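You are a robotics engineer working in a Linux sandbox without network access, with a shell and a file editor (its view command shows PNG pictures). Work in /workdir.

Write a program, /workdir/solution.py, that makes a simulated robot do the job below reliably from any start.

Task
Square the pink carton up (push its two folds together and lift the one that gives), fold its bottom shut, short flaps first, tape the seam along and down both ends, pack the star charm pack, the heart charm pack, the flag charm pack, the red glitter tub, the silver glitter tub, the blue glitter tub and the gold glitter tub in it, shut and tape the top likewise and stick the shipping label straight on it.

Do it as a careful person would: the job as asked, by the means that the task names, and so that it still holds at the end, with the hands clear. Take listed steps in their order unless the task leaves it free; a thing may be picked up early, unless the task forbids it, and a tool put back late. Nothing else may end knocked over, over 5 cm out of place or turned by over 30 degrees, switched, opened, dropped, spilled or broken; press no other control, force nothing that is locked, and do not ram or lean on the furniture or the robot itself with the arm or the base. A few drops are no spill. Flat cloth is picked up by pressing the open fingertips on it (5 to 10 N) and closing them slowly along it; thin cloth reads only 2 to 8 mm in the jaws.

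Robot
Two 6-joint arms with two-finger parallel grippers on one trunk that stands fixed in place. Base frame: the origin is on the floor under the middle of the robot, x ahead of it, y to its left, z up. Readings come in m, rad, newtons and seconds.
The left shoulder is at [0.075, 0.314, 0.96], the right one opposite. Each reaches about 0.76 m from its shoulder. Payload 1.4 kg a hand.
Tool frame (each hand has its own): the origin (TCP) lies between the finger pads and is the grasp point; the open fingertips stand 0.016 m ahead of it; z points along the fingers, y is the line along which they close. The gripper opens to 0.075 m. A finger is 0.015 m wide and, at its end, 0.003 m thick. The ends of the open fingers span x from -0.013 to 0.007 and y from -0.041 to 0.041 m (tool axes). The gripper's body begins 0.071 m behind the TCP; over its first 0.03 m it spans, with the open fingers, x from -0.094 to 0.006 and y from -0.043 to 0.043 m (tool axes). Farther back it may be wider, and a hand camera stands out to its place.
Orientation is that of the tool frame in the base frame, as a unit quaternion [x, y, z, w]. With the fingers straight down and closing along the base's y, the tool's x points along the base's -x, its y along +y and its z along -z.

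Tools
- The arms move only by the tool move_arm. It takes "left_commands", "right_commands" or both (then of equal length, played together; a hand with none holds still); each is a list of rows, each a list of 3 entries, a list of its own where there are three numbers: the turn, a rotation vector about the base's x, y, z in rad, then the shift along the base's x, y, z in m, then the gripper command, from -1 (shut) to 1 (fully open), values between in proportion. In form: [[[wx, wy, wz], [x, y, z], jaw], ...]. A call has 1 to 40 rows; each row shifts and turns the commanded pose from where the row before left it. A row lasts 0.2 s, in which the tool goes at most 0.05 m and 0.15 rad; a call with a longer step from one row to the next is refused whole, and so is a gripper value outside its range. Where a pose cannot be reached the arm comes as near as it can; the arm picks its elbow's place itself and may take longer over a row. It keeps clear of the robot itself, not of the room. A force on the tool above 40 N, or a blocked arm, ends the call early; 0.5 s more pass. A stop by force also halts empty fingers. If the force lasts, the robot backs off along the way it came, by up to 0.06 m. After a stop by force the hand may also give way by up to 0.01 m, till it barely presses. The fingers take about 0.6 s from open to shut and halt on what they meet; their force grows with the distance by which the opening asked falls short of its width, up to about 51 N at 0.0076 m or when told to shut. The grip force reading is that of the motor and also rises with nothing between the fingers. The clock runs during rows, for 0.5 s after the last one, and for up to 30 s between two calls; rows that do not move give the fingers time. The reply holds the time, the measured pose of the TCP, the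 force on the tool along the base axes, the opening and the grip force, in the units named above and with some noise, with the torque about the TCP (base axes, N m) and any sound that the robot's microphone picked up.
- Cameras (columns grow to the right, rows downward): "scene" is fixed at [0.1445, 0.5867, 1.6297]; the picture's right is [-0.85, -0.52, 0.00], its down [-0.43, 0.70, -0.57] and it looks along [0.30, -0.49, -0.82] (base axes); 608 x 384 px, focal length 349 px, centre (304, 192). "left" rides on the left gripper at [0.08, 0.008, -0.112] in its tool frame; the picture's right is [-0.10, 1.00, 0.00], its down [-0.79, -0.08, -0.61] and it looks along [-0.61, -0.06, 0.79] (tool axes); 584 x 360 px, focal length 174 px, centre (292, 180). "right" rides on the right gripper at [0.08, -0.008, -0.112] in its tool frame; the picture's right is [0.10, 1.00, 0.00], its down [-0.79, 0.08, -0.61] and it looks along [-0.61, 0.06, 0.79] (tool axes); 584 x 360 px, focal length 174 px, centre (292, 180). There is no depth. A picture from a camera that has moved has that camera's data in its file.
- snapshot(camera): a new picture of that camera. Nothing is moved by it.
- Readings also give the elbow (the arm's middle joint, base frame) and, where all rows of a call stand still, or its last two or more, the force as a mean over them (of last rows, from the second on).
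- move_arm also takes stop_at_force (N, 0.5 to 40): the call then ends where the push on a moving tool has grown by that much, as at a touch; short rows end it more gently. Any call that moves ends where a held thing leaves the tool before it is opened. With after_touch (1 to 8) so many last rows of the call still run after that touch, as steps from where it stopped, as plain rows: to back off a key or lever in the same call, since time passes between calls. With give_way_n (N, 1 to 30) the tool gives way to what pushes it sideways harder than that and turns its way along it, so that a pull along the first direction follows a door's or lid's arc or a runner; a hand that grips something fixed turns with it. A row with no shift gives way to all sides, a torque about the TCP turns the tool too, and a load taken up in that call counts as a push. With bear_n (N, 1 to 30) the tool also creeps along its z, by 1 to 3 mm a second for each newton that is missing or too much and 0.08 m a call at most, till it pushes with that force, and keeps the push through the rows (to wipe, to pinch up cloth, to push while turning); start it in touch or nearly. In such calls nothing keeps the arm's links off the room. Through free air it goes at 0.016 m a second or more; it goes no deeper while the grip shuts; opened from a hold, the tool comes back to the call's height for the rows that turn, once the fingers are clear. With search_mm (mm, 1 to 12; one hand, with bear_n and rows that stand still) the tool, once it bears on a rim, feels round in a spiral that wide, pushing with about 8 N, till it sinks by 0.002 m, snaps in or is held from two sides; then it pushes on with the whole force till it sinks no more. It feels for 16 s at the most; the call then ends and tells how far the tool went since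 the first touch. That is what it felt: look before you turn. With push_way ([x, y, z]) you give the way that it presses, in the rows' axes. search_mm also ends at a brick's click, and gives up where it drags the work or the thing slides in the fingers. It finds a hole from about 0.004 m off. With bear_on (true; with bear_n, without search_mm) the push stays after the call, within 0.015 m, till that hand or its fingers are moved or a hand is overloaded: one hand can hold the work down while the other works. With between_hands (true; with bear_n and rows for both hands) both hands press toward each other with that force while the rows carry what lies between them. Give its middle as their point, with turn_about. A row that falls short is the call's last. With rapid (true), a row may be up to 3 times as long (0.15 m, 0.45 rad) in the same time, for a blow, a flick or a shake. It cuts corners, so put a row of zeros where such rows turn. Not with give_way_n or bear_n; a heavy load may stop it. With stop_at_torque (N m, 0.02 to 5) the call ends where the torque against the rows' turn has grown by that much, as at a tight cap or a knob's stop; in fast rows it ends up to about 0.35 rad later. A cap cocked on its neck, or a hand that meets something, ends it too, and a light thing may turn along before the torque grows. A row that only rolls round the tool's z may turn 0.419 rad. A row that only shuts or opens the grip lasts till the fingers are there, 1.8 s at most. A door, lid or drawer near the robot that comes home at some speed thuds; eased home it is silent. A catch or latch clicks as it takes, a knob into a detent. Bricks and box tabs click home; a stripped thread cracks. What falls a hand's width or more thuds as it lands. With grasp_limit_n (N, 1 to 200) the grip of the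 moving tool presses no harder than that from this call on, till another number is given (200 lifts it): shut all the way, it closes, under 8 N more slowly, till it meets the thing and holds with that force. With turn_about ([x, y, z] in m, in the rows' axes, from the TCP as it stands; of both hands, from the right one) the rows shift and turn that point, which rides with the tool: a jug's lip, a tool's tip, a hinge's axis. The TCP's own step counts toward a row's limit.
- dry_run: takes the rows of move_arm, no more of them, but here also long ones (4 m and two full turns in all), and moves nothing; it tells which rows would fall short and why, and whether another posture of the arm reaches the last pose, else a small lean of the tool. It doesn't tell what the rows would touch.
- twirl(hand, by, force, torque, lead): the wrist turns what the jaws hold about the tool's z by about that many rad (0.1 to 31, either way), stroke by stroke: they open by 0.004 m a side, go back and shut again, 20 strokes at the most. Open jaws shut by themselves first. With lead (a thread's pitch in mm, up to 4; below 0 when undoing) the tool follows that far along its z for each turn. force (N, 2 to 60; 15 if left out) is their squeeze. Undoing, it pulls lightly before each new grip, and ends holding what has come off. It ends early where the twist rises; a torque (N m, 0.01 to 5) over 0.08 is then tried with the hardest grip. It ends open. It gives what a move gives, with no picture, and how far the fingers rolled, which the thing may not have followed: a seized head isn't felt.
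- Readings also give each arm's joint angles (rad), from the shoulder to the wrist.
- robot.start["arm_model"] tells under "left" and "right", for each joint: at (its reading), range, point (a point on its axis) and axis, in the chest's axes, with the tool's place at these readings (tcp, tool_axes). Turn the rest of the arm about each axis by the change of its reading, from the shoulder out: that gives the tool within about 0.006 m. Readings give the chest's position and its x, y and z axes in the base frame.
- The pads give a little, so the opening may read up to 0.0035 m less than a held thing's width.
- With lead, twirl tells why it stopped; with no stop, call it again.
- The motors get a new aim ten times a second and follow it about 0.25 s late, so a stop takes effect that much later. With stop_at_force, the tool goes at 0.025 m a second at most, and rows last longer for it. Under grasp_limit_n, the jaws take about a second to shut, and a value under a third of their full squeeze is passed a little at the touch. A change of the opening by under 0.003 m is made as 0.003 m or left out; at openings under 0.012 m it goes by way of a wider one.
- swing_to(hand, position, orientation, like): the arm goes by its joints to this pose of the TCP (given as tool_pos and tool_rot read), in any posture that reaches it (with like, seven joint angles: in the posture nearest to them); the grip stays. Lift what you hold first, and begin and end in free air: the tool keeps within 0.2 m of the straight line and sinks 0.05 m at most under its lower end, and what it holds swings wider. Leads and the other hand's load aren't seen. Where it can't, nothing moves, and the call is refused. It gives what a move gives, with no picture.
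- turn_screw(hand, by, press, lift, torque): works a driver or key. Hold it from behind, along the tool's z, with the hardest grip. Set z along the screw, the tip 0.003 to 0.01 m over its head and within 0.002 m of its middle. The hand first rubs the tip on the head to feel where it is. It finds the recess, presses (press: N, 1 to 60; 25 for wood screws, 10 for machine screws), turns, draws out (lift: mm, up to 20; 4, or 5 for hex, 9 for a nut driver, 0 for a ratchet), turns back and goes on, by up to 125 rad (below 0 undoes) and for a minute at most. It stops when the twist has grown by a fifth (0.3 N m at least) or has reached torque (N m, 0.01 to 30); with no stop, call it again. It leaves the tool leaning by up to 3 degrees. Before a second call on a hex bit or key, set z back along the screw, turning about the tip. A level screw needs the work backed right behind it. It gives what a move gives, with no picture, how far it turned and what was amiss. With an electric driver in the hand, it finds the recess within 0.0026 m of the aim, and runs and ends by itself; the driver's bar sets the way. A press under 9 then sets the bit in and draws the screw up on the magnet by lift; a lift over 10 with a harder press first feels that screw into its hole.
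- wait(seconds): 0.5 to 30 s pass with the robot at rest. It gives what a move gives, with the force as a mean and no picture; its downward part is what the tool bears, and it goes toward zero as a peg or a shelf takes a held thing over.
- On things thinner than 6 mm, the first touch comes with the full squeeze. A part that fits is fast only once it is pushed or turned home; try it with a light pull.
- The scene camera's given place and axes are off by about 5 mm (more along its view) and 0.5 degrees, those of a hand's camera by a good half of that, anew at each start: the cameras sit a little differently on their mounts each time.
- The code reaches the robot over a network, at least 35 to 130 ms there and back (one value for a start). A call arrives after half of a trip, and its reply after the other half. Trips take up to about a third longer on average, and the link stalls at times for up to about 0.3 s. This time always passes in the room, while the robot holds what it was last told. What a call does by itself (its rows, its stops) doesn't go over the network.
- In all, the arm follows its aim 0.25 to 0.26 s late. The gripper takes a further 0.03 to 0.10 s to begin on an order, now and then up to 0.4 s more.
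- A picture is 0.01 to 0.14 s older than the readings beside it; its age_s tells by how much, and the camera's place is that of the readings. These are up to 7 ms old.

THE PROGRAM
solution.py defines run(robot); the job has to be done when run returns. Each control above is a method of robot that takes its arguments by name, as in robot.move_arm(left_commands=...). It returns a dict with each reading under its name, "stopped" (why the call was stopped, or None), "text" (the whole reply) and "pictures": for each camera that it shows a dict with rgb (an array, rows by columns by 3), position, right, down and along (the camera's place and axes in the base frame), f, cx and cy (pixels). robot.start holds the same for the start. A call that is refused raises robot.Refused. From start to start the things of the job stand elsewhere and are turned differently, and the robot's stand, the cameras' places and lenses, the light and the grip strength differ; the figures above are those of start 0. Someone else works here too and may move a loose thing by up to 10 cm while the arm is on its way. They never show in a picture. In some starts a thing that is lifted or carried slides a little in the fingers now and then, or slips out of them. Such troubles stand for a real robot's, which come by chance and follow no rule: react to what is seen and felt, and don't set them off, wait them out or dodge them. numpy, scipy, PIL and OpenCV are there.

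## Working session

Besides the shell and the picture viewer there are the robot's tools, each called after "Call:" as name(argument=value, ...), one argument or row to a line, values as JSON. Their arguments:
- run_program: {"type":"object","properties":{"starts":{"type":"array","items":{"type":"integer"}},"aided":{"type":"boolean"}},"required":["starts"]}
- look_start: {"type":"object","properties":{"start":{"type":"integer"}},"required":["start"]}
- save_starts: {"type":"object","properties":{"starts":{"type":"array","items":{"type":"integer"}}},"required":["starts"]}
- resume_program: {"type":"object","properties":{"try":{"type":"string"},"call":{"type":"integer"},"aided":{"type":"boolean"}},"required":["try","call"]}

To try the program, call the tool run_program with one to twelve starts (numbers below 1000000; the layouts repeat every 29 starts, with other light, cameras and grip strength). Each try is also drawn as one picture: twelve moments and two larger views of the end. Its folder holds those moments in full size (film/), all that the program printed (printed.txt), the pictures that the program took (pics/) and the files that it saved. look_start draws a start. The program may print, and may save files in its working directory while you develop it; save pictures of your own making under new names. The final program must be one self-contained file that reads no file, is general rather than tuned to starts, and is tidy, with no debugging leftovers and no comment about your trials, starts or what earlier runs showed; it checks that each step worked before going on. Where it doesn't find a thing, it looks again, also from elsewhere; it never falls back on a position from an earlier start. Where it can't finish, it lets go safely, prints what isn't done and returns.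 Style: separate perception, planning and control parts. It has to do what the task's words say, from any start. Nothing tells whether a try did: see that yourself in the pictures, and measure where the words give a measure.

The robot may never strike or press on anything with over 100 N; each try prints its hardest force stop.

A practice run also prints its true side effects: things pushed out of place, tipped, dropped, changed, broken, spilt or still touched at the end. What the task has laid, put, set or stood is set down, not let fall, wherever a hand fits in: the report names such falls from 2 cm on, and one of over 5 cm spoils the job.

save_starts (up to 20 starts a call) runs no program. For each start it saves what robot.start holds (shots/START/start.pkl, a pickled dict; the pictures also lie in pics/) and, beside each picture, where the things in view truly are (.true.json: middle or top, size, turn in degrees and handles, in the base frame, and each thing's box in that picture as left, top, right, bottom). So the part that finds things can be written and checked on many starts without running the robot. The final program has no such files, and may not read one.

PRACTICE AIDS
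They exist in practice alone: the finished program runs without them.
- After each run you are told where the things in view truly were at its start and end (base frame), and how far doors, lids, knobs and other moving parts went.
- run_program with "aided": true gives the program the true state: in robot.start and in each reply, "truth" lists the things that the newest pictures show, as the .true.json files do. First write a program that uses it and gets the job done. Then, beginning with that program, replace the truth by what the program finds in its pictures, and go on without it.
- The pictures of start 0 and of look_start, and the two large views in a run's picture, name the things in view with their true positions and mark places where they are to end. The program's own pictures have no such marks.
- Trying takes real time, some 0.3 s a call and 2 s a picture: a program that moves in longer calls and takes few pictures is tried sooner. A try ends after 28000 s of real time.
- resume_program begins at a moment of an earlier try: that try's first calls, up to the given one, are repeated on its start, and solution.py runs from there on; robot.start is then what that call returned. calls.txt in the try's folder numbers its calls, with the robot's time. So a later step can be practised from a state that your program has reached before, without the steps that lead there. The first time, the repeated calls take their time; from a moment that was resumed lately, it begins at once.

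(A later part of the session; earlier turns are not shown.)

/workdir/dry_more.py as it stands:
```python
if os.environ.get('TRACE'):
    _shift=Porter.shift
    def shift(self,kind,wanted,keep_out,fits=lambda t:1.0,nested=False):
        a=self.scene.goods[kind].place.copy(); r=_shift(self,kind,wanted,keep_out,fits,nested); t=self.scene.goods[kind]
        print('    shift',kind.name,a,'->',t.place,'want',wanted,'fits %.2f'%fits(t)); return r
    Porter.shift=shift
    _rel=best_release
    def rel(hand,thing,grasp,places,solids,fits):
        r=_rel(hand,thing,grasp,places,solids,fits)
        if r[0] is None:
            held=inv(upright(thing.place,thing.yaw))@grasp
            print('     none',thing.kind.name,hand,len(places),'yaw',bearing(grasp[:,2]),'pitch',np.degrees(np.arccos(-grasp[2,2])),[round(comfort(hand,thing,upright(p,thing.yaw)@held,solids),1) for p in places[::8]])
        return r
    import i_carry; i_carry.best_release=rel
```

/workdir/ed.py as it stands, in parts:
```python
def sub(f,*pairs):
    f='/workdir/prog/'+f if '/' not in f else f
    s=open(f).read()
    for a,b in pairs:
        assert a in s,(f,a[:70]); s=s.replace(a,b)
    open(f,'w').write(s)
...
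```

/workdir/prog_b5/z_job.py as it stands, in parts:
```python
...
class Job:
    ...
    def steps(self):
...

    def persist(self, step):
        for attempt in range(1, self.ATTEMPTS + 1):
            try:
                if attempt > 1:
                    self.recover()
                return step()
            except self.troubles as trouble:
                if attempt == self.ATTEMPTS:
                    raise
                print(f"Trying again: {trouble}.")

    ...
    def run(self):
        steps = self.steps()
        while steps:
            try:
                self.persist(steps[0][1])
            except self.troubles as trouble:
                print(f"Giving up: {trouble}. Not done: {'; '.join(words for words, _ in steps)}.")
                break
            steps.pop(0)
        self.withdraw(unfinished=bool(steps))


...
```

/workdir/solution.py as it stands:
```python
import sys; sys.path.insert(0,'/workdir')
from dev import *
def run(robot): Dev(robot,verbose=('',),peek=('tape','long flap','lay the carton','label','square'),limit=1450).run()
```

View /workdir/v/a.png

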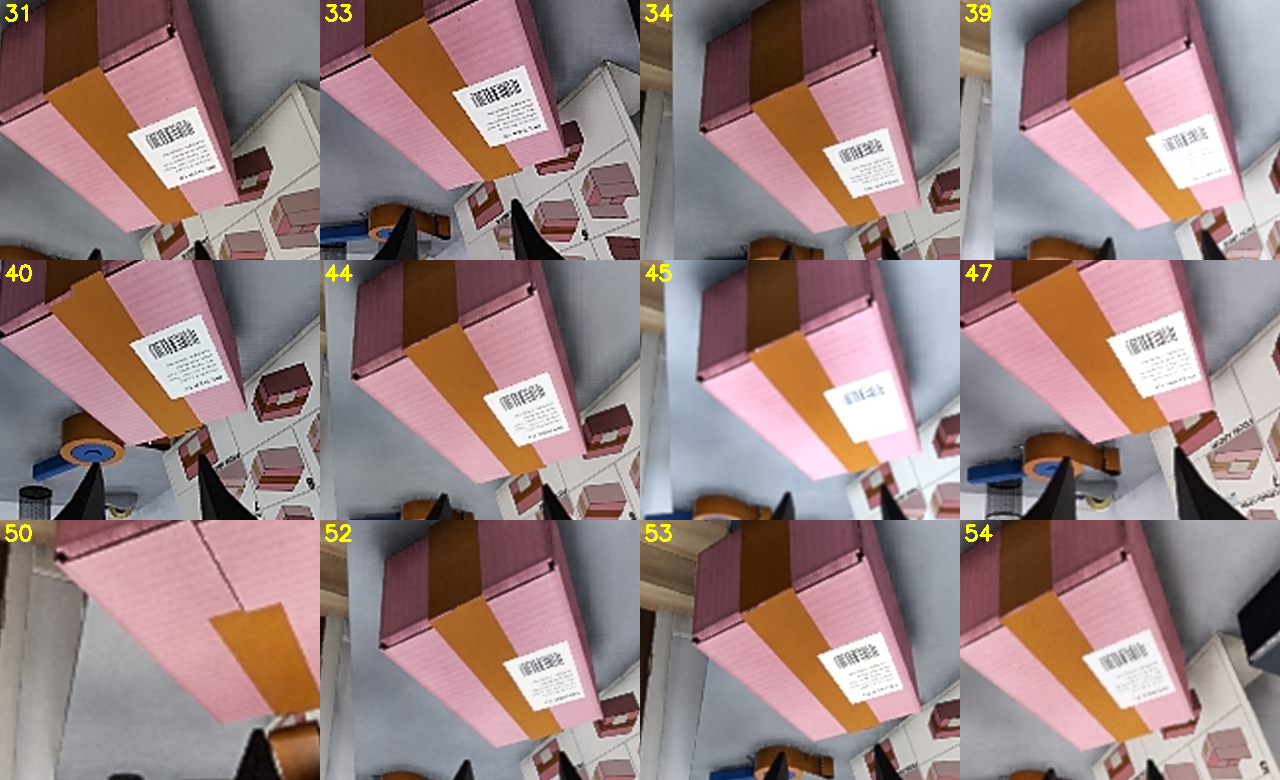

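```bash
cd /workdir; sed -n 300,306p runs/064_start34/calls.txt | cut -c1-300; cat > /tmp/e.py <<'EOF'
import sys; sys.path.insert(0,'/workdir')
from ed import *
sub('prog/z_job.py',("def persist(self, step):","def persist(self, words, step):"),('print(f"Trying again: {trouble}.")','print(f"Trying again to {words}: {trouble}.")'),("self.persist(steps[0][1])","self.persist(*steps[0])"))
EOF
python3 /tmp/e.py; grep -n "persist" *.py; cat build.py; cat dev.py | head -150
```

```text
300 311.3 s move_arm
301 314.8 s move_arm
302 314.9 s snapshot
303 315.9 s move_arm
304 315.9 s snapshot
305 316.8 s move_arm
306 316.9 s snapshot
dev.py:128:                s.job.persist(step) if hasattr(s.job,'persist') else step()
dry.py:88:        try: job.persist(step) if FAULT else step()
"""python3 build.py [OUT]: joins prog/ into one self-contained file"""
import glob,re,sys
parts=[]; extra=[]
for f in sorted(glob.glob('/workdir/prog/[a-z]_*.py')):
    t=open(f).read()
    extra+=re.findall(r'^from scipy.*\n',t,re.M); t=re.sub(r'^from scipy.*\n','',t,flags=re.M)
    if parts:
        t=re.sub(r'^from \S+ import .*\n','',t,flags=re.M).lstrip('\n')
    parts.append(t.rstrip('\n')+'\n')
text='\n\n'.join(parts).replace('import numpy as np\n','import numpy as np\n'+''.join(sorted(set(extra))),1)
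out=sys.argv[1] if len(sys.argv)>1 else '/workdir/solution.py'
open(out,'w').write(text); compile(text,out,'exec'); print(out,text.count('\n'),'lines')
import ast,collections
names=[n.name if hasattr(n,'name') else None for n in ast.parse(text).body]
for n in ast.parse(text).body:
    if isinstance(n,ast.Assign): names+=[x.id for t in n.targets for x in ast.walk(t) if isinstance(x,ast.Name)]
print('defined twice:',[k for k,v in collections.Counter(names).items() if k and v>1])
"""development harness: logging, checkpoints, resume"""
import sys,os,glob,pickle,time,traceback,json
sys.path.insert(0,'/workdir/prog')
from z_job import *
import z_job,h_eyes,d_finders
np.set_printoptions(precision=3,suppress=True,linewidth=220)
I=lambda v,k=1:'('+','.join(str(int(round(x*k))) for x in v)+')'
def startno(): return int(os.getcwd().split('start')[-1].split('_')[0])
class Proxy:
    def __init__(s,robot): s.r=robot; s.start=robot.start; s.Refused=robot.Refused; s.n=0; s.truth={}; s.fresh={}; s.note(robot.start); s.after=None
    def note(s,reply):
        for t in reply.get('truth') or []: s.truth[t['name']]=t; s.fresh[t['name']]=t
    def __getattr__(s,name):
        def call(**k):
            s.n+=1; reply=getattr(s.r,name)(**k)
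            if name=='snapshot': s.note(reply)
            else:
                s.fresh={}
                ex={k:v for k,v in reply.items() if v and ('reach' in k or not k.startswith(('left','right','chest','time','text','truth','pictures','stops so far')))}
                if ex: print('      !',str(ex)[:170])
            return reply
        return call
def told(T):
    o=[]
    for k,t in T.items():
        if k=='pink carton': o.append(f"C{I(t['centre'],1e3)} y{t['yaw']:.0f} t{t['tilt']}")
        elif k=='shipping label' and not(t['tilt']==0 and t['centre'][2]==0.815): o.append(f"L{I(t['centre'],1e3)} y{t['yaw']:.0f} t{t['tilt']}")
        elif 'carton' in k and abs(t.get('now',0))>2.5: o.append(''.join(w[0] for w in k.split()[2:])+f"={t['now']:.0f}")
    return ' '.join(sorted(o))
def carton_error(c,T):
    f=T.get('pink carton')
    if not f: return ''
    ws=[w.mean(0) for w in c.parts()[:2]]; e=min((w-f['centre'] for w in ws),key=np.linalg.norm)
    return f"err{I(e,1e3)} {wrap(c.yaw-f['yaw'],180):.1f}"
def show(c): return f"{I(c.place,1e3)} y{c.yaw:.0f} l{c.lean:.0f} f{I(c.flaps)}"
class Dev:
    def __init__(s,robot,verbose=(),peek=(),limit=1e9):
        s.limit=limit
        s.robot=Proxy(robot); s.verbose,s.peek=verbose,peek; s.step=''; s.done=[]; s.k=0; s.saved=[]
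        state=None
        if robot.start['time']>0.5:
            for f in sorted(glob.glob(f'/workdir/runs/*_start{startno()}*/ck_*.pkl')):
                t=float(f.split('_')[-1][:-4])
                if abs(t-robot.start['time'])<0.4:
                    c=pickle.load(open(f,'rb'))
                    if all(gap(c['read'][h],read_pose(robot.start,h))[0]<0.002 for h in HANDS): state=c
            if not state: raise SystemExit('no checkpoint')
            s.robot.start=dict(robot.start,pictures=state['pictures']); s.robot.n=state['n']; s.done=state['done']; s.robot.truth=state['truth']
        s.pictures={h:{k:v for k,v in p.items() if k!='rgb'} for h,p in s.robot.start['pictures'].items()}
        s.job=job=Job(s.robot)
        if state:
            job.rig.hands=state['hands']
            for h in HANDS: ARMS[h].base=job.rig.hands[h].arm.base; job.rig.hands[h].arm=ARMS[h]
            pass; job.eyes.optics=state['optics']; job.eyes.scene=state['scene']
            for name,d in state['own'].items(): (job if name=='job' else getattr(job,name)).__dict__.update(d)
        s.hook()
    def log(s,tag):
        rig=s.job.rig; t=f"[{rig.now['time']:.0f}] {tag}"
        for h in s.moved:
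            t+=f" {h[0]}{I(rig.pose(h)[:3,3],1e3)} e{I(rig.lag(h),1e3)} F{I(rig.now[h+'_contact_force'])} w{rig.opening(h)*1e3:.0f}"
        g=s.robot.fresh.get('blue tape gun'); H=s.job.gunner.held
        if g and H is not None:
            G=rig.pose('right')@inv(H); t+=f" G{I(G[:3,3]-g['centre'],1e3)} R{I(apply(inv(s.job.eyes.scene.carton.frame())@G,Gun.ROLLER),1e3)}"
            import gt; Gt=gt.true_gun(g,G)[0]; t+=f" dG{I(gt.delta(G,Gt)[1])} Rt{I(apply(inv(s.job.eyes.scene.carton.frame())@Gt,Gun.ROLLER),1e3)}"
        print(t,'|',told(s.robot.fresh),flush=True)
    def hook(s):
        rig,eyes=s.job.rig,s.job.eyes; move,view=rig.move,eyes.view
        def init(e,why):
            Exception.__init__(e,why); print(f'\n## TROUBLE call {s.robot.n} t={rig.now["time"]:.0f} {s.step}:',why[:120],[f'{f.name}:{f.lineno}' for f in traceback.extract_stack() if '/prog/' in f.filename][1:6],flush=True)
        Trouble.__init__=init
        def match(names): return any(n in s.step for n in names)
        def moved(legs,**k):
            fr=sys._getframe(1); name=fr.f_code.co_name
            if name=='track': fr=fr.f_back
            while fr.f_code.co_name in ('<lambda>','go_on','press','glide','roll'): fr=fr.f_back
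            tag=f'{fr.f_code.co_name}:{fr.f_lineno}'; s.moved=list(legs)
            try: move(legs,**k)
            finally:
                if name!='travel' and match(s.peek):
                    for c in ('scene','left','right')[:3 if 'label on' in s.step else 1]: s.robot.snapshot(camera=c)
                if name!='travel' and match(s.verbose): s.log(tag)
        rig.move=moved
        def viewed(camera,*a):
            v=view(camera,*a); s.k+=1
            if s.step!='find the things' or os.path.exists('/workdir/KEEP_SURVEY'):
                w=copy.copy(v); w.rgb=np.uint8(v.rgb.clip(0,255)); w.clear=np.uint8(v.clear); w.truth=dict(s.robot.fresh); w.step=s.step; w.index=s.k; v.index=s.k
                pickle.dump(w,open(f'v{s.k:03d}.pkl','wb'))
            return v
        eyes.view=viewed
        ids=lambda V:[getattr(v,'index',0) for v in V]
        def fc(views,guess,*a):
            c,fit=d_finders.fit_carton(views,guess,*a); pickle.dump((guess,a,c),open(f'fit{ids(views)[0]:03d}.pkl','wb'))
            print(f"   carton {ids(views)} {show(c)} a{fit.agreement:.2f} n{fit.count} {carton_error(c,s.robot.fresh)} | {told(s.robot.fresh)}"); return c,fit
        def ft(views,kind,*a,**k):
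            th,sc=d_finders.find_thing(views,kind,*a,**k); t=s.robot.fresh.get(kind.name)
            print(f"   {kind.name} {ids(views)[:3]} {I(th.place,1e3)} s{sc:.2f}",t and f"err{I(th.place-t['centre'][:2],1e3)} {wrap(th.yaw-t['yaw'],90) if kind.symmetry else 0:.0f} z{t['centre'][2]} t{t.get('tilt')}"); return th,sc
        def fl(views,rolls):
            G=d_finders.find_gun(views,rolls); t=s.robot.truth.get('blue tape gun')
            print(f"   lost gun {ids(views)}",G is not None and f"{I(G[:3,3],1e3)} y{bearing(G[:,0]):.0f} roll {Gun.attitude(G)}",t and f"true {t['centre']} y{t['yaw']} t{t['tilt']}"); return G
        def fg(view,guess):
            G=d_finders.gun_near(view,guess); t=s.robot.fresh.get('blue tape gun')
            print(f"   gun {ids(view)}",G is not None and f"{I(G[:3,3],1e3)} y{bearing(G[:,0]):.0f} d{I((inv(guess)@G)[:3,3],1e3)}",t and G is not None and f"err{I(G[:3,3]-t['centre'],1e3)} {wrap(bearing(G[:,0])-t['yaw']):.1f}"); return G
        def fh(view,guess):
            import gt
            G=d_finders.gun_in_hand(view,guess); t=s.robot.fresh.get('blue tape gun')
            print(f"   in hand {ids([view])}",G is not None and f"d{I((inv(guess)@G)[:3,3],1e3)}{I(np.degrees(rotvec((inv(guess)@G)[:3,:3])))}",t and G is not None and f"roller err{I(G[:3,:3].T@(apply(G,Gun.ROLLER)-apply(gt.true_gun(t,G)[0],Gun.ROLLER)),1e3)}"); return G
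        def fa(views,c,side,e):
            a=d_finders.flap_angle(views,c,side,e); print(f'     {side}={a:.0f}',end=''); return a
        def tc(views,c):
            r=d_finders.tape_cover(views,c); print('   tape cover',ids(views),np.round(r,2)); return r[:2]
        sys.modules['l_tape'].tape_cover=tc
        for m in list(sys.modules.values()):
            if getattr(m,'__file__',None) and '/prog/' in m.__file__ and os.path.basename(m.__file__)>='h':
                m.fit_carton,m.find_thing,m.gun_near,m.gun_in_hand,m.flap_angle,m.find_gun=fc,ft,fg,fh,fa,fl
    def checkpoint(s):
        job=s.job; job.rig.now=s.robot.wait(seconds=0.5); t=job.rig.now['time']
        plain=lambda o:{k:v for k,v in o.__dict__.items() if not isinstance(v,(Rig,Eyes,Worker)) and not callable(v) and k!='troubles'}
        own={k:plain(v) for k,v in job.__dict__.items() if isinstance(v,Worker)}; own['job']=plain(job)
        pickle.dump(dict(n=s.robot.n,done=s.done,hands=job.rig.hands,optics=job.eyes.optics,scene=job.eyes.scene,own=own,pictures=s.pictures,truth=s.robot.truth,
                         read={h:read_pose(job.rig.now,h) for h in HANDS}),open(f'ck_{len(s.done):02d}_{t:.2f}.pkl','wb'))
        print(f'\n== {len(s.done)} {s.step}: t={t:.1f} call {s.robot.n}',flush=True)
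    def run(s,last=None,steps=None):
        try:
            for words,step in steps or s.job.steps():
                if words in s.done: continue
                s.step=words
                if s.job.rig.now['time']>s.limit: print('## OUT OF TIME'); break
                s.job.persist(step) if hasattr(s.job,'persist') else step()
                s.done.append(words); s.checkpoint()
                if last and last in words: break
        except Trouble as e: print('TROUBLE',s.step,':',e,'@',[f'{f.name}:{f.lineno}' for f in traceback.extract_tb(e.__traceback__)][1:5]); s.robot.snapshot(camera='scene'); print(told(s.robot.fresh))
        except Exception: traceback.print_exc(file=sys.stdout)
        if not last and not steps:
            s.step='withdraw'
            try: s.job.withdraw(len(s.done)<len(s.job.steps()))
            except Exception: traceback.print_exc(file=sys.stdout)
        print(' '*2600+'.')
```

```bash
cd /workdir; sed -i 's/s.job.persist(step) if hasattr(s.job,.persist.) else step()/s.job.persist(words,step)/' dev.py; sed -i 's/job.persist(step) if FAULT/job.persist(words,step) if FAULT/' dry.py; sed -n 80,100p dry.py; export OMP_NUM_THREADS=1; (python3 dry.py 0 7 14 > /tmp/d1.txt 2>&1 & python3 dry.py 1 19 28 > /tmp/d2.txt 2>&1; wait); cat /tmp/d1.txt /tmp/d2.txt | cut -c1-220
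```

```text
        for h in HANDS: job.rig.hands[h].arm=ARMS[h]
        job.rig.set_biases({h:job.rig.hands[h].bias for h in HANDS})
        for name,d in c['own'].items(): (job if name=='job' else getattr(job,name)).__dict__.update(d)
        for h in HANDS: r.T[h]=job.rig.hands[h].sent
        for h in HANDS: r.now[h+'_tool_pos']=r.T[h][:3,3].tolist(); r.now[h+'_tool_rot']=Rotation.from_matrix(r.T[h][:3,:3]).as_quat().tolist()
    for words,step in job.steps():
        if words in done: continue
        r.worst={}; on=on or first in words
        try: job.persist(words,step) if FAULT else step()
        except Trouble as e: out.append(f'   TROUBLE {words}: {e} {[f"{f.name}:{f.lineno}" for f in traceback.extract_tb(e.__traceback__)][1:4]}'); break
        lim={'room l':0.1,'room r':0.1,'clutter':0.004,'things':0.0,'arms':0.012,'carton':0.008}
        bad=[f'{k} {v:.3f}@{w}' for k,(v,w) in r.worst.items() if v<lim[k] or every]
        if bad and on: out.append(f'   {words}: '+', '.join(bad))
        if last and last in words: break
    print(n,''.join(k.name[0] for k in job.eyes.scene.packed),f"t={r.now['time']:.0f} cpu={time.time()-t0:.0f}",*out,sep='\n' if out else ' ')
0
shfrsbg
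t=956 cpu=29
   square the carton up: clutter 0.001@touch_down:191/l1
   fold the bottom's short flaps: arms -0.009@fold_short_flaps:140
   fold the bottom's long flaps: arms 0.009@fold_long_flaps:205
   tape the bottom: things -0.007@let_go:41, arms 0.012@lay_strip:136
   fold the top's short flaps: arms -0.008@fold_short_flaps:140
   tape the top: things -0.007@let_go:41, arms 0.011@lay_strip:136
   stick the label on: clutter -0.012@peel:32/l8
7
shfrsbg
t=919 cpu=35
   square the carton up: things -0.009@square:65
   fold the bottom's short flaps: arms -0.009@fold_short_flaps:140
   fold the bottom's long flaps: arms 0.010@fold_long_flaps:205
   tape the bottom: things -0.007@let_go:41, arms 0.012@lay_strip:136
   lay the carton on its side: clutter 0.003@close:21/l7
   pack 1 of the goods: clutter -0.004@set_down:109/l7
   fold the top's short flaps: arms -0.008@fold_short_flaps:140
   tape the top: things -0.007@let_go:41, arms 0.011@lay_strip:136
   stick the label on: clutter -0.012@peel:32/l8
14
shfrsbg
t=1052 cpu=37
   fold the bottom's short flaps: arms -0.009@fold_short_flaps:140
   fold the bottom's long flaps: arms 0.012@fold_long_flaps:205
   tape the bottom: things -0.007@let_go:41
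   pack 1 of the goods: clutter 0.000@let_go:41/l16
   fold the top's short flaps: arms -0.008@fold_short_flaps:140
   tape the top: things -0.007@let_go:41
   stick the label on: clutter -0.011@peel:32/l8
1
shfrsbg
t=1011 cpu=37
   fold the bottom's short flaps: arms -0.009@fold_short_flaps:140
   fold the bottom's long flaps: arms 0.012@fold_long_flaps:205
   tape the bottom: things -0.007@let_go:41
   fold the top's short flaps: arms -0.008@fold_short_flaps:140
   tape the top: things -0.007@let_go:41
   stick the label on: clutter -0.013@peel:32/l8
19
shfrsbg
t=966 cpu=41
   fold the bottom's short flaps: arms -0.009@fold_short_flaps:140
   fold the bottom's long flaps: arms 0.012@fold_long_flaps:205
   tape the bottom: things -0.007@let_go:41
   fold the top's short flaps: arms -0.008@fold_short_flaps:140
   tape the top: things -0.007@let_go:41
   stick the label on: clutter -0.011@peel:32/l8
28
shfrsbg
t=1025 cpu=35
   square the carton up: things -0.004@squeeze:28
   fold the bottom's short flaps: arms -0.009@fold_short_flaps:140
   fold the bottom's long flaps: arms 0.009@fold_long_flaps:205
   tape the bottom: things -0.007@let_go:41, arms 0.012@lay_strip:136
   fold the top's short flaps: arms -0.008@fold_short_flaps:140
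   tape the top: things -0.007@let_go:41, arms 0.011@lay_strip:136
   stick the label on: clutter -0.012@peel:32/l8
```

```bash
cd /workdir; rm -rf prog_b6; cp -r prog prog_b6; python3 build.py; cp solution.py sol_b6.py; grep -n "truth\|open(\|pickle" solution.py; python3 -c "
import importlib.util,sys
s=importlib.util.spec_from_file_location('solution','/workdir/solution.py'); m=importlib.util.module_from_spec(s); s.loader.exec_module(m); print(m.run)"; df -h /workdir | tail -1
```

```text
/workdir/solution.py 3309 lines
defined twice: []
230:    """How the truth differs from an arm's readings: joint offsets, a shift, and the camera's place on the tool."""
786:    # The readings are close to the truth in the middle of the work space; most of their error is in the wrist.
<function run at 0x7f9fd7ee1bc0>
/dev/vda        252G   17G   65G  21% /
```

Call:
run_program(
  starts=[58,59,61,65,66,67,72,77,78,80,85,86],
  aided=false,
)

```text
start 58: the program ran to its end; ended at 188 s after 132 calls; force stops 0; side effects: none; picture: runs/065_start58/film.png
truly, at the start (base frame, m): star charm pack middle [0.421, 0.162, 0.753], turned 93.0 degrees; pink carton inside top [0.47, -0.086, 0.818], turned -95.0 degrees; heart charm pack middle [0.429, 0.275, 0.753], turned 112.0 degrees; flag charm pack middle [0.509, 0.08, 0.753], turned -77.0 degrees; red glitter tub middle [0.516, 0.288, 0.758], turned 105.0 degrees; silver glitter tub middle [0.386, 0.087, 0.758], turned -147.0 degrees; blue glitter tub middle [0.54, 0.2, 0.758], turned -71.0 degrees; gold glitter tub middle [0.627, 0.279, 0.758], turned 29.0 degrees; shipping label middle [0.621, 0.141, 0.815], turned -70.0 degrees; ball of twine middle [0.45, 0.4, 0.775], turned 40.0 degrees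; pink carton left bottom flap middle [0.433, -0.048, 0.748], turned to 0.0 degrees (shut 90.0, open 0.0); pink carton front bottom flap middle [0.426, -0.083, 0.742], turned to 0.0 degrees (shut 90.0, open 0.0); pink carton back bottom flap middle [0.414, -0.232, 0.751], turned to 0.0 degrees (shut 90.0, open 0.0); pink carton left wall middle [0.518, -0.055, 0.748], turned to 2.0 degrees (shut 90.0, open 0.0); pink carton right bottom flap middle [0.415, -0.267, 0.744], turned to -0.0 degrees (shut 90.0, open 0.0); pink carton back wall middle [0.503, -0.239, 0.751], turned to 178.0 degrees (shut 90.0, open 0.0)
truly, at the end (base frame, m): star charm pack middle [0.439, 0.2, 0.753], turned 48.0 degrees; pink carton inside top [0.47, -0.086, 0.818], turned -95.0 degrees; heart charm pack middle [0.429, 0.275, 0.753], turned 112.0 degrees; flag charm pack middle [0.509, 0.08, 0.753], turned -77.0 degrees; red glitter tub middle [0.516, 0.288, 0.758], turned 105.0 degrees; silver glitter tub middle [0.35, 0.183, 0.758], turned -118.0 degrees; blue glitter tub middle [0.54, 0.2, 0.758], turned -71.0 degrees; gold glitter tub middle [0.627, 0.279, 0.758], turned 29.0 degrees; shipping label middle [0.621, 0.141, 0.815], turned -70.0 degrees; ball of twine middle [0.45, 0.4, 0.775], turned 40.0 degrees; blue tape gun middle [0.357, -0.599, 0.769], turned 30.0 degrees; pink carton right bottom flap middle [0.415, -0.267, 0.744], turned to -0.0 degrees (shut 90.0, open 0.0); pink carton back bottom flap middle [0.414, -0.232, 0.751], turned to 0.0 degrees (shut 90.0, open 0.0); pink carton back wall middle [0.503, -0.239, 0.751], turned to 178.0 degrees (shut 90.0, open 0.0); pen pot middle [0.44, -0.695, 0.789], turned 0.0 degrees; pink carton back top flap middle [0.591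, -0.246, 0.751], turned to 0.0 degrees (shut 90.0, open 0.0)
truly, parts that move: pink carton left bottom flap turns from 90 (shut) to 0 (open) degrees: 0 at the start, 0 to 0 on the way, 0 at the end; pink carton front bottom flap turns from 90 (shut) to 0 (open) degrees: 0 at the start, 0 to 0 on the way, 0 at the end; pink carton back bottom flap turns from 90 (shut) to 0 (open) degrees: 0 at the start, 0 to 0 on the way, 0 at the end; pink carton left wall turns from 90 (shut) to 0 (open) degrees: 2 at the start, 2 to 2 on the way, 2 at the end; pink carton right bottom flap turns from 90 (shut) to 0 (open) degrees: -0 at the start, -0 to -0 on the way, -0 at the end; pink carton back wall turns from 90 (shut) to 0 (open) degrees: 178 at the start, 178 to 178 on the way, 178 at the end; pink carton back top flap turns from 90 (shut) to 0 (open) degrees: 0 at the start, 0 to 0 on the way, 0 at the end; pink carton left top flap turns from 90 (shut) to 0 (open) degrees: 0 at the start, 0 to 0 on the way, 0 at the end
Trying again to make room: the goods stay in the way.
Trying again to make room: the goods stay in the way.
Trying again to make room: the goods stay in the way.
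Giving up: the goods stay in the way. Not done: make room; square the carton up; stand it bottom up; fold the bottom's short flaps; start the bottom's first long flap; fold the bottom's long flaps; tape the bottom; lay the carton on its side; stand it upright; open its top wide; pack 1 of the goods; pack 2 of the goods; pack 3 of the goods; pack 4 of the goods; pack 5 of the goods; pack 6 of the goods; pack 7 of the goods; fold the top's short flaps; start the top's first long flap; fold the top's long flaps; tape the top; stick the label on; smooth the label down; put the gun back.

start 59: the program ran to its end; ended at 1196 s after 861 calls; force stops 0; side effects: none; picture: runs/065_start59/film.png
truly, at the start (base frame, m): pink carton middle [0.525, -0.235, 0.742], turned -90.0 degrees; star charm pack middle [0.551, 0.022, 0.753], turned -45.0 degrees; pink carton inside top [0.48, -0.235, 0.818], turned -90.0 degrees; heart charm pack middle [0.452, 0.105, 0.753], turned -179.0 degrees; flag charm pack middle [0.584, -0.068, 0.753], turned -123.0 degrees; red glitter tub middle [0.475, -0.04, 0.758], turned -147.0 degrees; silver glitter tub middle [0.383, 0.018, 0.758], turned -151.0 degrees; blue glitter tub middle [0.621, 0.154, 0.758], turned -69.0 degrees; gold glitter tub middle [0.391, 0.099, 0.758], turned -2.0 degrees; shipping label middle [0.673, 0.02, 0.815], turned -90.0 degrees; pink carton left bottom flap middle [0.44, -0.2, 0.748], turned to 0.0 degrees (shut 90.0, open 0.0); pink carton front bottom flap middle [0.436, -0.235, 0.742], turned to 0.0 degrees (shut 90.0, open 0.0); pink carton left wall middle [0.525, -0.2, 0.748], turned to 2.0 degrees (shut 90.0, open 0.0); pink carton back bottom flap middle [0.436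, -0.385, 0.751], turned to 0.0 degrees (shut 90.0, open 0.0); pink carton back wall middle [0.525, -0.385, 0.751], turned to 178.0 degrees (shut 90.0, open 0.0); ball of twine middle [0.5, 0.25, 0.775], turned 40.0 degrees
truly, at the end (base frame, m): pink carton middle [0.551, -0.094, 0.792], turned -40.0 degrees; shipping label middle [0.52, -0.12, 0.845], turned -130.0 degrees; pink carton back wall middle [0.452, -0.212, 0.792], turned to 90.3 degrees (shut 90.0, open 0.0); ball of twine middle [0.5, 0.25, 0.775], turned 40.0 degrees; pink carton back top flap middle [0.477, -0.183, 0.843], turned to 90.1 degrees (shut 90.0, open 0.0); pink carton left top flap middle [0.446, -0.105, 0.839], turned to 89.8 degrees (shut 90.0, open 0.0); blue tape gun middle [0.54, -0.628, 0.769], turned 11.0 degrees; pink carton front top flap middle [0.527, -0.124, 0.843], turned to 90.1 degrees (shut 90.0, open 0.0); pink carton left wall middle [0.416, -0.081, 0.792], turned to 89.7 degrees (shut 90.0, open 0.0)
truly, parts that move: pink carton left bottom flap turns from 90 (shut) to 0 (open) degrees: 0 at the start, 0 to 131 on the way, 89.7 at the end; pink carton front bottom flap turns from 90 (shut) to 0 (open) degrees: 0 at the start, -9.6 to 90.3 on the way, 90 at the end; pink carton left wall turns from 90 (shut) to 0 (open) degrees: 2 at the start, 2 to 135.1 on the way, 89.7 at the end; pink carton back bottom flap turns from 90 (shut) to 0 (open) degrees: 0 at the start, -38.9 to 90.3 on the way, 90 at the end; pink carton back wall turns from 90 (shut) to 0 (open) degrees: 178 at the start, 45 to 178 on the way, 90.3 at the end; pink carton front top flap turns from 90 (shut) to 0 (open) degrees: 0 at the start, 0 to 90.3 on the way, 90.1 at the end; pink carton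 right bottom flap turns from 90 (shut) to 0 (open) degrees: -0 at the start, -0 to 138.6 on the way, 89.7 at the end; pink carton left top flap turns from 90 (shut) to 0 (open) degrees: 0 at the start, -62 to 125.5 on the way, 89.8 at the end

start 61: the program ran to its end; ended at 378 s after 275 calls; force stops 8, the hardest at 50 N; side effects: parcel gun is still touched; picture: runs/065_start61/film.png
truly, at the start (base frame, m): pink carton middle [0.437, -0.142, 0.742], turned -91.0 degrees; star charm pack middle [0.386, 0.156, 0.753], turned 154.0 degrees; pink carton inside top [0.392, -0.141, 0.818], turned -91.0 degrees; heart charm pack middle [0.475, 0.167, 0.753], turned 110.0 degrees; flag charm pack middle [0.457, 0.022, 0.753], turned -96.0 degrees; red glitter tub middle [0.328, 0.073, 0.758], turned 121.0 degrees; silver glitter tub middle [0.393, 0.069, 0.758], turned -94.0 degrees; blue glitter tub middle [0.375, 0.259, 0.758], turned 176.0 degrees; gold glitter tub middle [0.306, 0.175, 0.758], turned -124.0 degrees; shipping label middle [0.554, 0.112, 0.815], turned -88.0 degrees; pink carton left bottom flap middle [0.353, -0.105, 0.748], turned to 0.0 degrees (shut 90.0, open 0.0); pink carton front bottom flap middle [0.348, -0.14, 0.742], turned to 0.0 degrees (shut 90.0, open 0.0); ball of twine middle [0.4, 0.35, 0.775], turned 40.0 degrees; pink carton left wall middle [0.438, -0.107, 0.748], turned to 2.0 degrees (shut 90.0, open 0.0); pink carton back bottom flap middle [0.345, -0.29, 0.751], turned to 0.0 degrees (shut 90.0, open 0.0); pink carton left top flap middle [0.523, -0.109, 0.748], turned to 0.0 degrees (shut 90.0, open 0.0)
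truly, at the end (base frame, m): pink carton middle [0.504, -0.091, 0.866], turned 140.0 degrees; star charm pack middle [0.386, 0.156, 0.753], turned 154.0 degrees; heart charm pack middle [0.475, 0.167, 0.753], turned 110.0 degrees; flag charm pack middle [0.303, 0.315, 0.753], turned -94.0 degrees; red glitter tub middle [0.465, 0.261, 0.758], turned 167.0 degrees; silver glitter tub middle [0.541, 0.233, 0.758], turned -125.0 degrees; blue glitter tub middle [0.375, 0.259, 0.758], turned 176.0 degrees; gold glitter tub middle [0.306, 0.175, 0.758], turned -124.0 degrees; blue tape gun middle [0.496, -0.552, 0.769], turned 6.0 degrees; pen pot middle [0.39, -0.745, 0.789], turned 0.0 degrees; tape dispenser middle [0.59, -0.73, 0.776], turned 15.0 degrees; pink carton right bottom flap middle [0.397, -0.102, 0.915], turned to 87.5 degrees (shut 90.0, open 0.0); pink carton front bottom flap middle [0.485, -0.114, 0.941], turned to 51.6 degrees (shut 90.0, open 0.0); pink carton back bottom flap middle [0.42, -0.187, 0.945], turned to 43.7 degrees (shut 90.0, open 0.0); pink carton right wall middle [0.368, -0.078, 0.866], turned to 88.7 degrees (shut 90.0, open 0.0); pink carton left bottom flap middle [0.511, -0.196, 0.915], turned to 88.0 degrees (shut 90.0, open 0.0)
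truly, parts that move: pink carton left bottom flap turns from 90 (shut) to 0 (open) degrees: 0 at the start, 0 to 130.5 on the way, 88 at the end; pink carton front bottom flap turns from 90 (shut) to 0 (open) degrees: 0 at the start, -7.8 to 90.3 on the way, 51.6 at the end; pink carton left wall turns from 90 (shut) to 0 (open) degrees: 2 at the start, 2 to 135 on the way, 88.7 at the end; pink carton back bottom flap turns from 90 (shut) to 0 (open) degrees: 0 at the start, -37.1 to 89.2 on the way, 43.7 at the end; pink carton left top flap turns from 90 (shut) to 0 (open) degrees: 0 at the start, 0 to 1.3 on the way, 0.3 at the end; pink carton right bottom flap turns from 90 (shut) to 0 (open) degrees: -0 at the start, -0 to 135 on the way, 87.5 at the end; pink carton right wall turns from 90 (shut) to 0 (open) degrees: 2 at the start, 2 to 135 on the way, 88.7 at the end; pink carton back wall turns from 90 (shut) to 0 (open) degrees: 178 at the start, 45 to 178 on the way, 91.3 at the end
Trying again to tape the bottom: the arm was stopped: stopped in row 3 (right hand): the force on the tool passed its limit at 43 N (the readings are from after the stop); the commanded pose is now the measured one.
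Trying again to tape the bottom: the arm was stopped: stopped in row 3 (right hand): the force on the tool passed its limit at 50 N (the readings are from after the stop); the commanded pose is now the measured one.
Trying again to tape the bottom: the arm was stopped: stopped in row 3 (right hand): the force on the tool passed its limit at 50 N (the readings are from after the stop); the commanded pose is now the measured one.
Giving up: the arm was stopped: stopped in row 3 (right hand): the force on the tool passed its limit at 49 N (the readings are from after the stop); the commanded pose is now the measured one. Not done: tape the bottom; lay the carton on its side; stand it upright; open its top wide; pack 1 of the goods; pack 2 of the goods; pack 3 of the goods; pack 4 of the goods; pack 5 of the goods; pack 6 of the goods; pack 7 of the goods; fold the top's short flaps; start the top's first long flap; fold the top's long flaps; tape the top; stick the label on; smooth the label down; put the gun back.
While withdrawing: the arm was stopped: stopped in row 3 (right hand): the force on the tool passed its limit at 47 N (the readings are from after the stop); the commanded pose is now the measured one.
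While withdrawing: the arm was stopped: stopped in row 3 (right hand): the force on the tool passed its limit at 50 N (the readings are from after the stop); the commanded pose is now the measured one.
While withdrawing: the arm was stopped: stopped in row 3 (right hand): the force on the tool passed its limit at 48 N (the readings are from after the stop); the commanded pose is now the measured one.
While withdrawing: the arm was stopped: stopped in row 3 (right hand): the force on the tool passed its limit at 47 N (the readings are from after the stop); the commanded pose is now the measured one.

start 65: the program ran to its end; ended at 1263 s after 860 calls; force stops 0; side effects: none; picture: runs/065_start65/film.png
truly, at the start (base frame, m): pink carton middle [0.336, -0.264, 0.742], turned -75.0 degrees; star charm pack middle [0.508, 0.215, 0.753], turned 100.0 degrees; pink carton inside top [0.293, -0.275, 0.818], turned -75.0 degrees; heart charm pack middle [0.412, 0.144, 0.753], turned 86.0 degrees; flag charm pack middle [0.486, -0.038, 0.753], turned -72.0 degrees; red glitter tub middle [0.33, -0.01, 0.758], turned -74.0 degrees; silver glitter tub middle [0.517, -0.157, 0.758], turned -49.0 degrees; blue glitter tub middle [0.324, 0.059, 0.758], turned 174.0 degrees; gold glitter tub middle [0.39, -0.076, 0.758], turned -161.0 degrees; shipping label middle [0.571, 0.065, 0.815], turned -90.0 degrees; pink carton left wall middle [0.327, -0.23, 0.748], turned to 2.0 degrees (shut 90.0, open 0.0); pink carton left bottom flap middle [0.245, -0.251, 0.748], turned to 0.0 degrees (shut 90.0, open 0.0); pink carton front bottom flap middle [0.25, -0.286, 0.742], turned to 0.0 degrees (shut 90.0, open 0.0); pink carton left top flap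 middle [0.409, -0.209, 0.748], turned to 0.0 degrees (shut 90.0, open 0.0); pink carton front top flap middle [0.422, -0.242, 0.742], turned to 0.0 degrees (shut 90.0, open 0.0); pink carton back wall middle [0.373, -0.409, 0.751], turned to 178.0 degrees (shut 90.0, open 0.0)
truly, at the end (base frame, m): pink carton middle [0.491, -0.086, 0.792], turned -39.0 degrees; shipping label middle [0.472, -0.117, 0.845], turned -131.0 degrees; ball of twine middle [0.4, 0.25, 0.775], turned 40.0 degrees; pink carton back wall middle [0.396, -0.206, 0.792], turned to 91.4 degrees (shut 90.0, open 0.0); pink carton back top flap middle [0.421, -0.177, 0.843], turned to 90.0 degrees (shut 90.0, open 0.0); blue tape gun middle [0.436, -0.634, 0.769], turned 4.0 degrees; pink carton left top flap middle [0.387, -0.099, 0.839], turned to 89.7 degrees (shut 90.0, open 0.0); pink carton front top flap middle [0.467, -0.115, 0.843], turned to 89.9 degrees (shut 90.0, open 0.0); pink carton left wall middle [0.357, -0.075, 0.792], turned to 88.6 degrees (shut 90.0, open 0.0); carton leaflet middle [0.66, -0.267, 0.887], turned -92.0 degrees; ball of twine middle [0.61, 0.22, 0.775], turned 0.0 degrees
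truly, parts that move: pink carton left wall turns from 90 (shut) to 0 (open) degrees: 2 at the start, 2 to 135.1 on the way, 88.6 at the end; pink carton left bottom flap turns from 90 (shut) to 0 (open) degrees: 0 at the start, 0 to 130.4 on the way, 89.7 at the end; pink carton front bottom flap turns from 90 (shut) to 0 (open) degrees: 0 at the start, -8.3 to 90.3 on the way, 89.8 at the end; pink carton left top flap turns from 90 (shut) to 0 (open) degrees: 0 at the start, -52.1 to 122.3 on the way, 89.7 at the end; pink carton front top flap turns from 90 (shut) to 0 (open) degrees: 0 at the start, 0 to 90.3 on the way, 89.9 at the end; pink carton back wall turns from 90 (shut) to 0 (open) degrees: 178 at the start, 45 to 178 on the way, 91.4 at the end; pink carton back bottom flap turns from 90 (shut) to 0 (open) degrees: 0 at the start, -37.6 to 90.3 on the way, 89.8 at the end; pink carton back top flap turns from 90 (shut) to 0 (open) degrees: 0 at the start, -39.8 to 90.3 on the way, 90 at the end

start 66: the program ran to its end; ended at 1365 s after 974 calls; force stops 2, the hardest at 40 N; side effects: none; picture: runs/065_start66/film.png
truly, at the start (base frame, m): pink carton middle [0.485, -0.244, 0.742], turned -83.0 degrees; star charm pack middle [0.453, -0.027, 0.753], turned 81.0 degrees; pink carton inside top [0.44, -0.249, 0.818], turned -83.0 degrees; heart charm pack middle [0.527, 0.122, 0.753], turned -2.0 degrees; flag charm pack middle [0.449, 0.213, 0.753], turned -73.0 degrees; red glitter tub middle [0.667, -0.004, 0.758], turned -106.0 degrees; silver glitter tub middle [0.541, 0.003, 0.758], turned -52.0 degrees; blue glitter tub middle [0.648, -0.092, 0.758], turned 79.0 degrees; gold glitter tub middle [0.613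, 0.096, 0.758], turned 176.0 degrees; shipping label middle [0.744, 0.068, 0.815], turned -92.0 degrees; pink carton left bottom flap middle [0.396, -0.219, 0.748], turned to 0.0 degrees (shut 90.0, open 0.0); pink carton front bottom flap middle [0.397, -0.254, 0.742], turned to 0.0 degrees (shut 90.0, open 0.0); pink carton left wall middle [0.48, -0.209, 0.748], turned to 2.0 degrees (shut 90.0, open 0.0); ball of twine middle [0.55, 0.25, 0.775], turned 40.0 degrees; pink carton left top flap middle [0.565, -0.198, 0.748], turned to 0.0 degrees (shut 90.0, open 0.0); pink carton back bottom flap middle [0.415, -0.403, 0.751], turned to 0.0 degrees (shut 90.0, open 0.0)
truly, at the end (base frame, m): pink carton middle [0.55, -0.098, 0.792], turned -42.0 degrees; shipping label middle [0.522, -0.122, 0.845], turned -132.0 degrees; pink carton back wall middle [0.447, -0.212, 0.792], turned to 90.3 degrees (shut 90.0, open 0.0); pink carton back top flap middle [0.473, -0.184, 0.843], turned to 90.2 degrees (shut 90.0, open 0.0); pink carton right top flap middle [0.553, -0.204, 0.839], turned to 89.9 degrees (shut 90.0, open 0.0); ball of twine middle [0.55, 0.25, 0.775], turned 40.0 degrees; pink carton left top flap middle [0.444, -0.105, 0.839], turned to 89.9 degrees (shut 90.0, open 0.0); pink carton right wall middle [0.581, -0.23, 0.792], turned to 89.7 degrees (shut 90.0, open 0.0); pink carton front top flap middle [0.524, -0.126, 0.843], turned to 90.2 degrees (shut 90.0, open 0.0); pink carton left wall middle [0.416, -0.08, 0.792], turned to 89.7 degrees (shut 90.0, open 0.0)
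truly, parts that move: pink carton left bottom flap turns from 90 (shut) to 0 (open) degrees: 0 at the start, 0 to 126.9 on the way, 89.7 at the end; pink carton front bottom flap turns from 90 (shut) to 0 (open) degrees: 0 at the start, -4.2 to 90.3 on the way, 90 at the end; pink carton left wall turns from 90 (shut) to 0 (open) degrees: 2 at the start, 2 to 135.1 on the way, 89.7 at the end; pink carton left top flap turns from 90 (shut) to 0 (open) degrees: 0 at the start, -64.2 to 125.1 on the way, 89.9 at the end; pink carton back bottom flap turns from 90 (shut) to 0 (open) degrees: 0 at the start, -38 to 90.3 on the way, 90 at the end; pink carton back wall turns from 90 (shut) to 0 (open) degrees: 178 at the start, 45 to 178 on the way, 90.3 at the end; pink carton back top flap turns from 90 (shut) to 0 (open) degrees: 0 at the start, -37.3 to 90.3 on the way, 90.2 at the end; pink carton front top flap turns from 90 (shut) to 0 (open) degrees: 0 at the start, -0.2 to 90.3 on the way, 90.2 at the end
Trying again to pack 1 of the goods: the right hand missed the star charm pack.
Trying again to pack 3 of the goods: the arm was stopped: stopped in row 2 (right hand): the force on the tool passed its limit at 40 N (the readings are from after the stop); the commanded pose is now the measured one.
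Trying again to tape the top: the arm was stopped: stopped in row 26 (right hand): the force on the tool passed its limit at 40 N (the readings are from after the stop); the commanded pose is now the measured one.

start 67: the program ran to its end; ended at 1186 s after 849 calls; force stops 0; side effects: none; picture: runs/065_start67/film.png
truly, at the start (base frame, m): pink carton middle [0.495, -0.134, 0.742], turned -87.0 degrees; star charm pack middle [0.41, 0.022, 0.753], turned 94.0 degrees; pink carton inside top [0.45, -0.136, 0.818], turned -87.0 degrees; heart charm pack middle [0.57, 0.234, 0.753], turned -142.0 degrees; flag charm pack middle [0.549, 0.045, 0.753], turned 98.0 degrees; red glitter tub middle [0.565, 0.123, 0.758], turned -38.0 degrees; silver glitter tub middle [0.457, 0.229, 0.758], turned -145.0 degrees; blue glitter tub middle [0.371, 0.196, 0.758], turned -102.0 degrees; gold glitter tub middle [0.399, 0.103, 0.758], turned -121.0 degrees; shipping label middle [0.647, 0.134, 0.815], turned -93.0 degrees; ball of twine middle [0.45, 0.35, 0.775], turned 40.0 degrees; pink carton left bottom flap middle [0.408, -0.103, 0.748], turned to 0.0 degrees (shut 90.0, open 0.0); pink carton front bottom flap middle [0.406, -0.138, 0.742], turned to 0.0 degrees (shut 90.0, open 0.0); pink carton left wall middle [0.493, -0.099, 0.748], turned to 2.0 degrees (shut 90.0, open 0.0); pink carton back bottom flap middle [0.413, -0.288, 0.751], turned to 0.0 degrees (shut 90.0, open 0.0); pink carton left top flap middle [0.578, -0.094, 0.748], turned to 0.0 degrees (shut 90.0, open 0.0)
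truly, at the end (base frame, m): pink carton middle [0.506, -0.092, 0.792], turned -40.0 degrees; shipping label middle [0.48, -0.12, 0.845], turned -130.0 degrees; ball of twine middle [0.45, 0.35, 0.775], turned 40.0 degrees; pink carton back wall middle [0.409, -0.211, 0.792], turned to 90.5 degrees (shut 90.0, open 0.0); pink carton back top flap middle [0.433, -0.182, 0.843], turned to 90.1 degrees (shut 90.0, open 0.0); blue tape gun middle [0.53, -0.537, 0.769], turned -2.0 degrees; pink carton left top flap middle [0.401, -0.105, 0.839], turned to 89.8 degrees (shut 90.0, open 0.0); pink carton front top flap middle [0.482, -0.121, 0.843], turned to 90.1 degrees (shut 90.0, open 0.0); pink carton left wall middle [0.371, -0.08, 0.792], turned to 89.5 degrees (shut 90.0, open 0.0); pen pot middle [0.44, -0.745, 0.789], turned 0.0 degrees; ball of twine middle [0.66, 0.32, 0.775], turned 0.0 degrees
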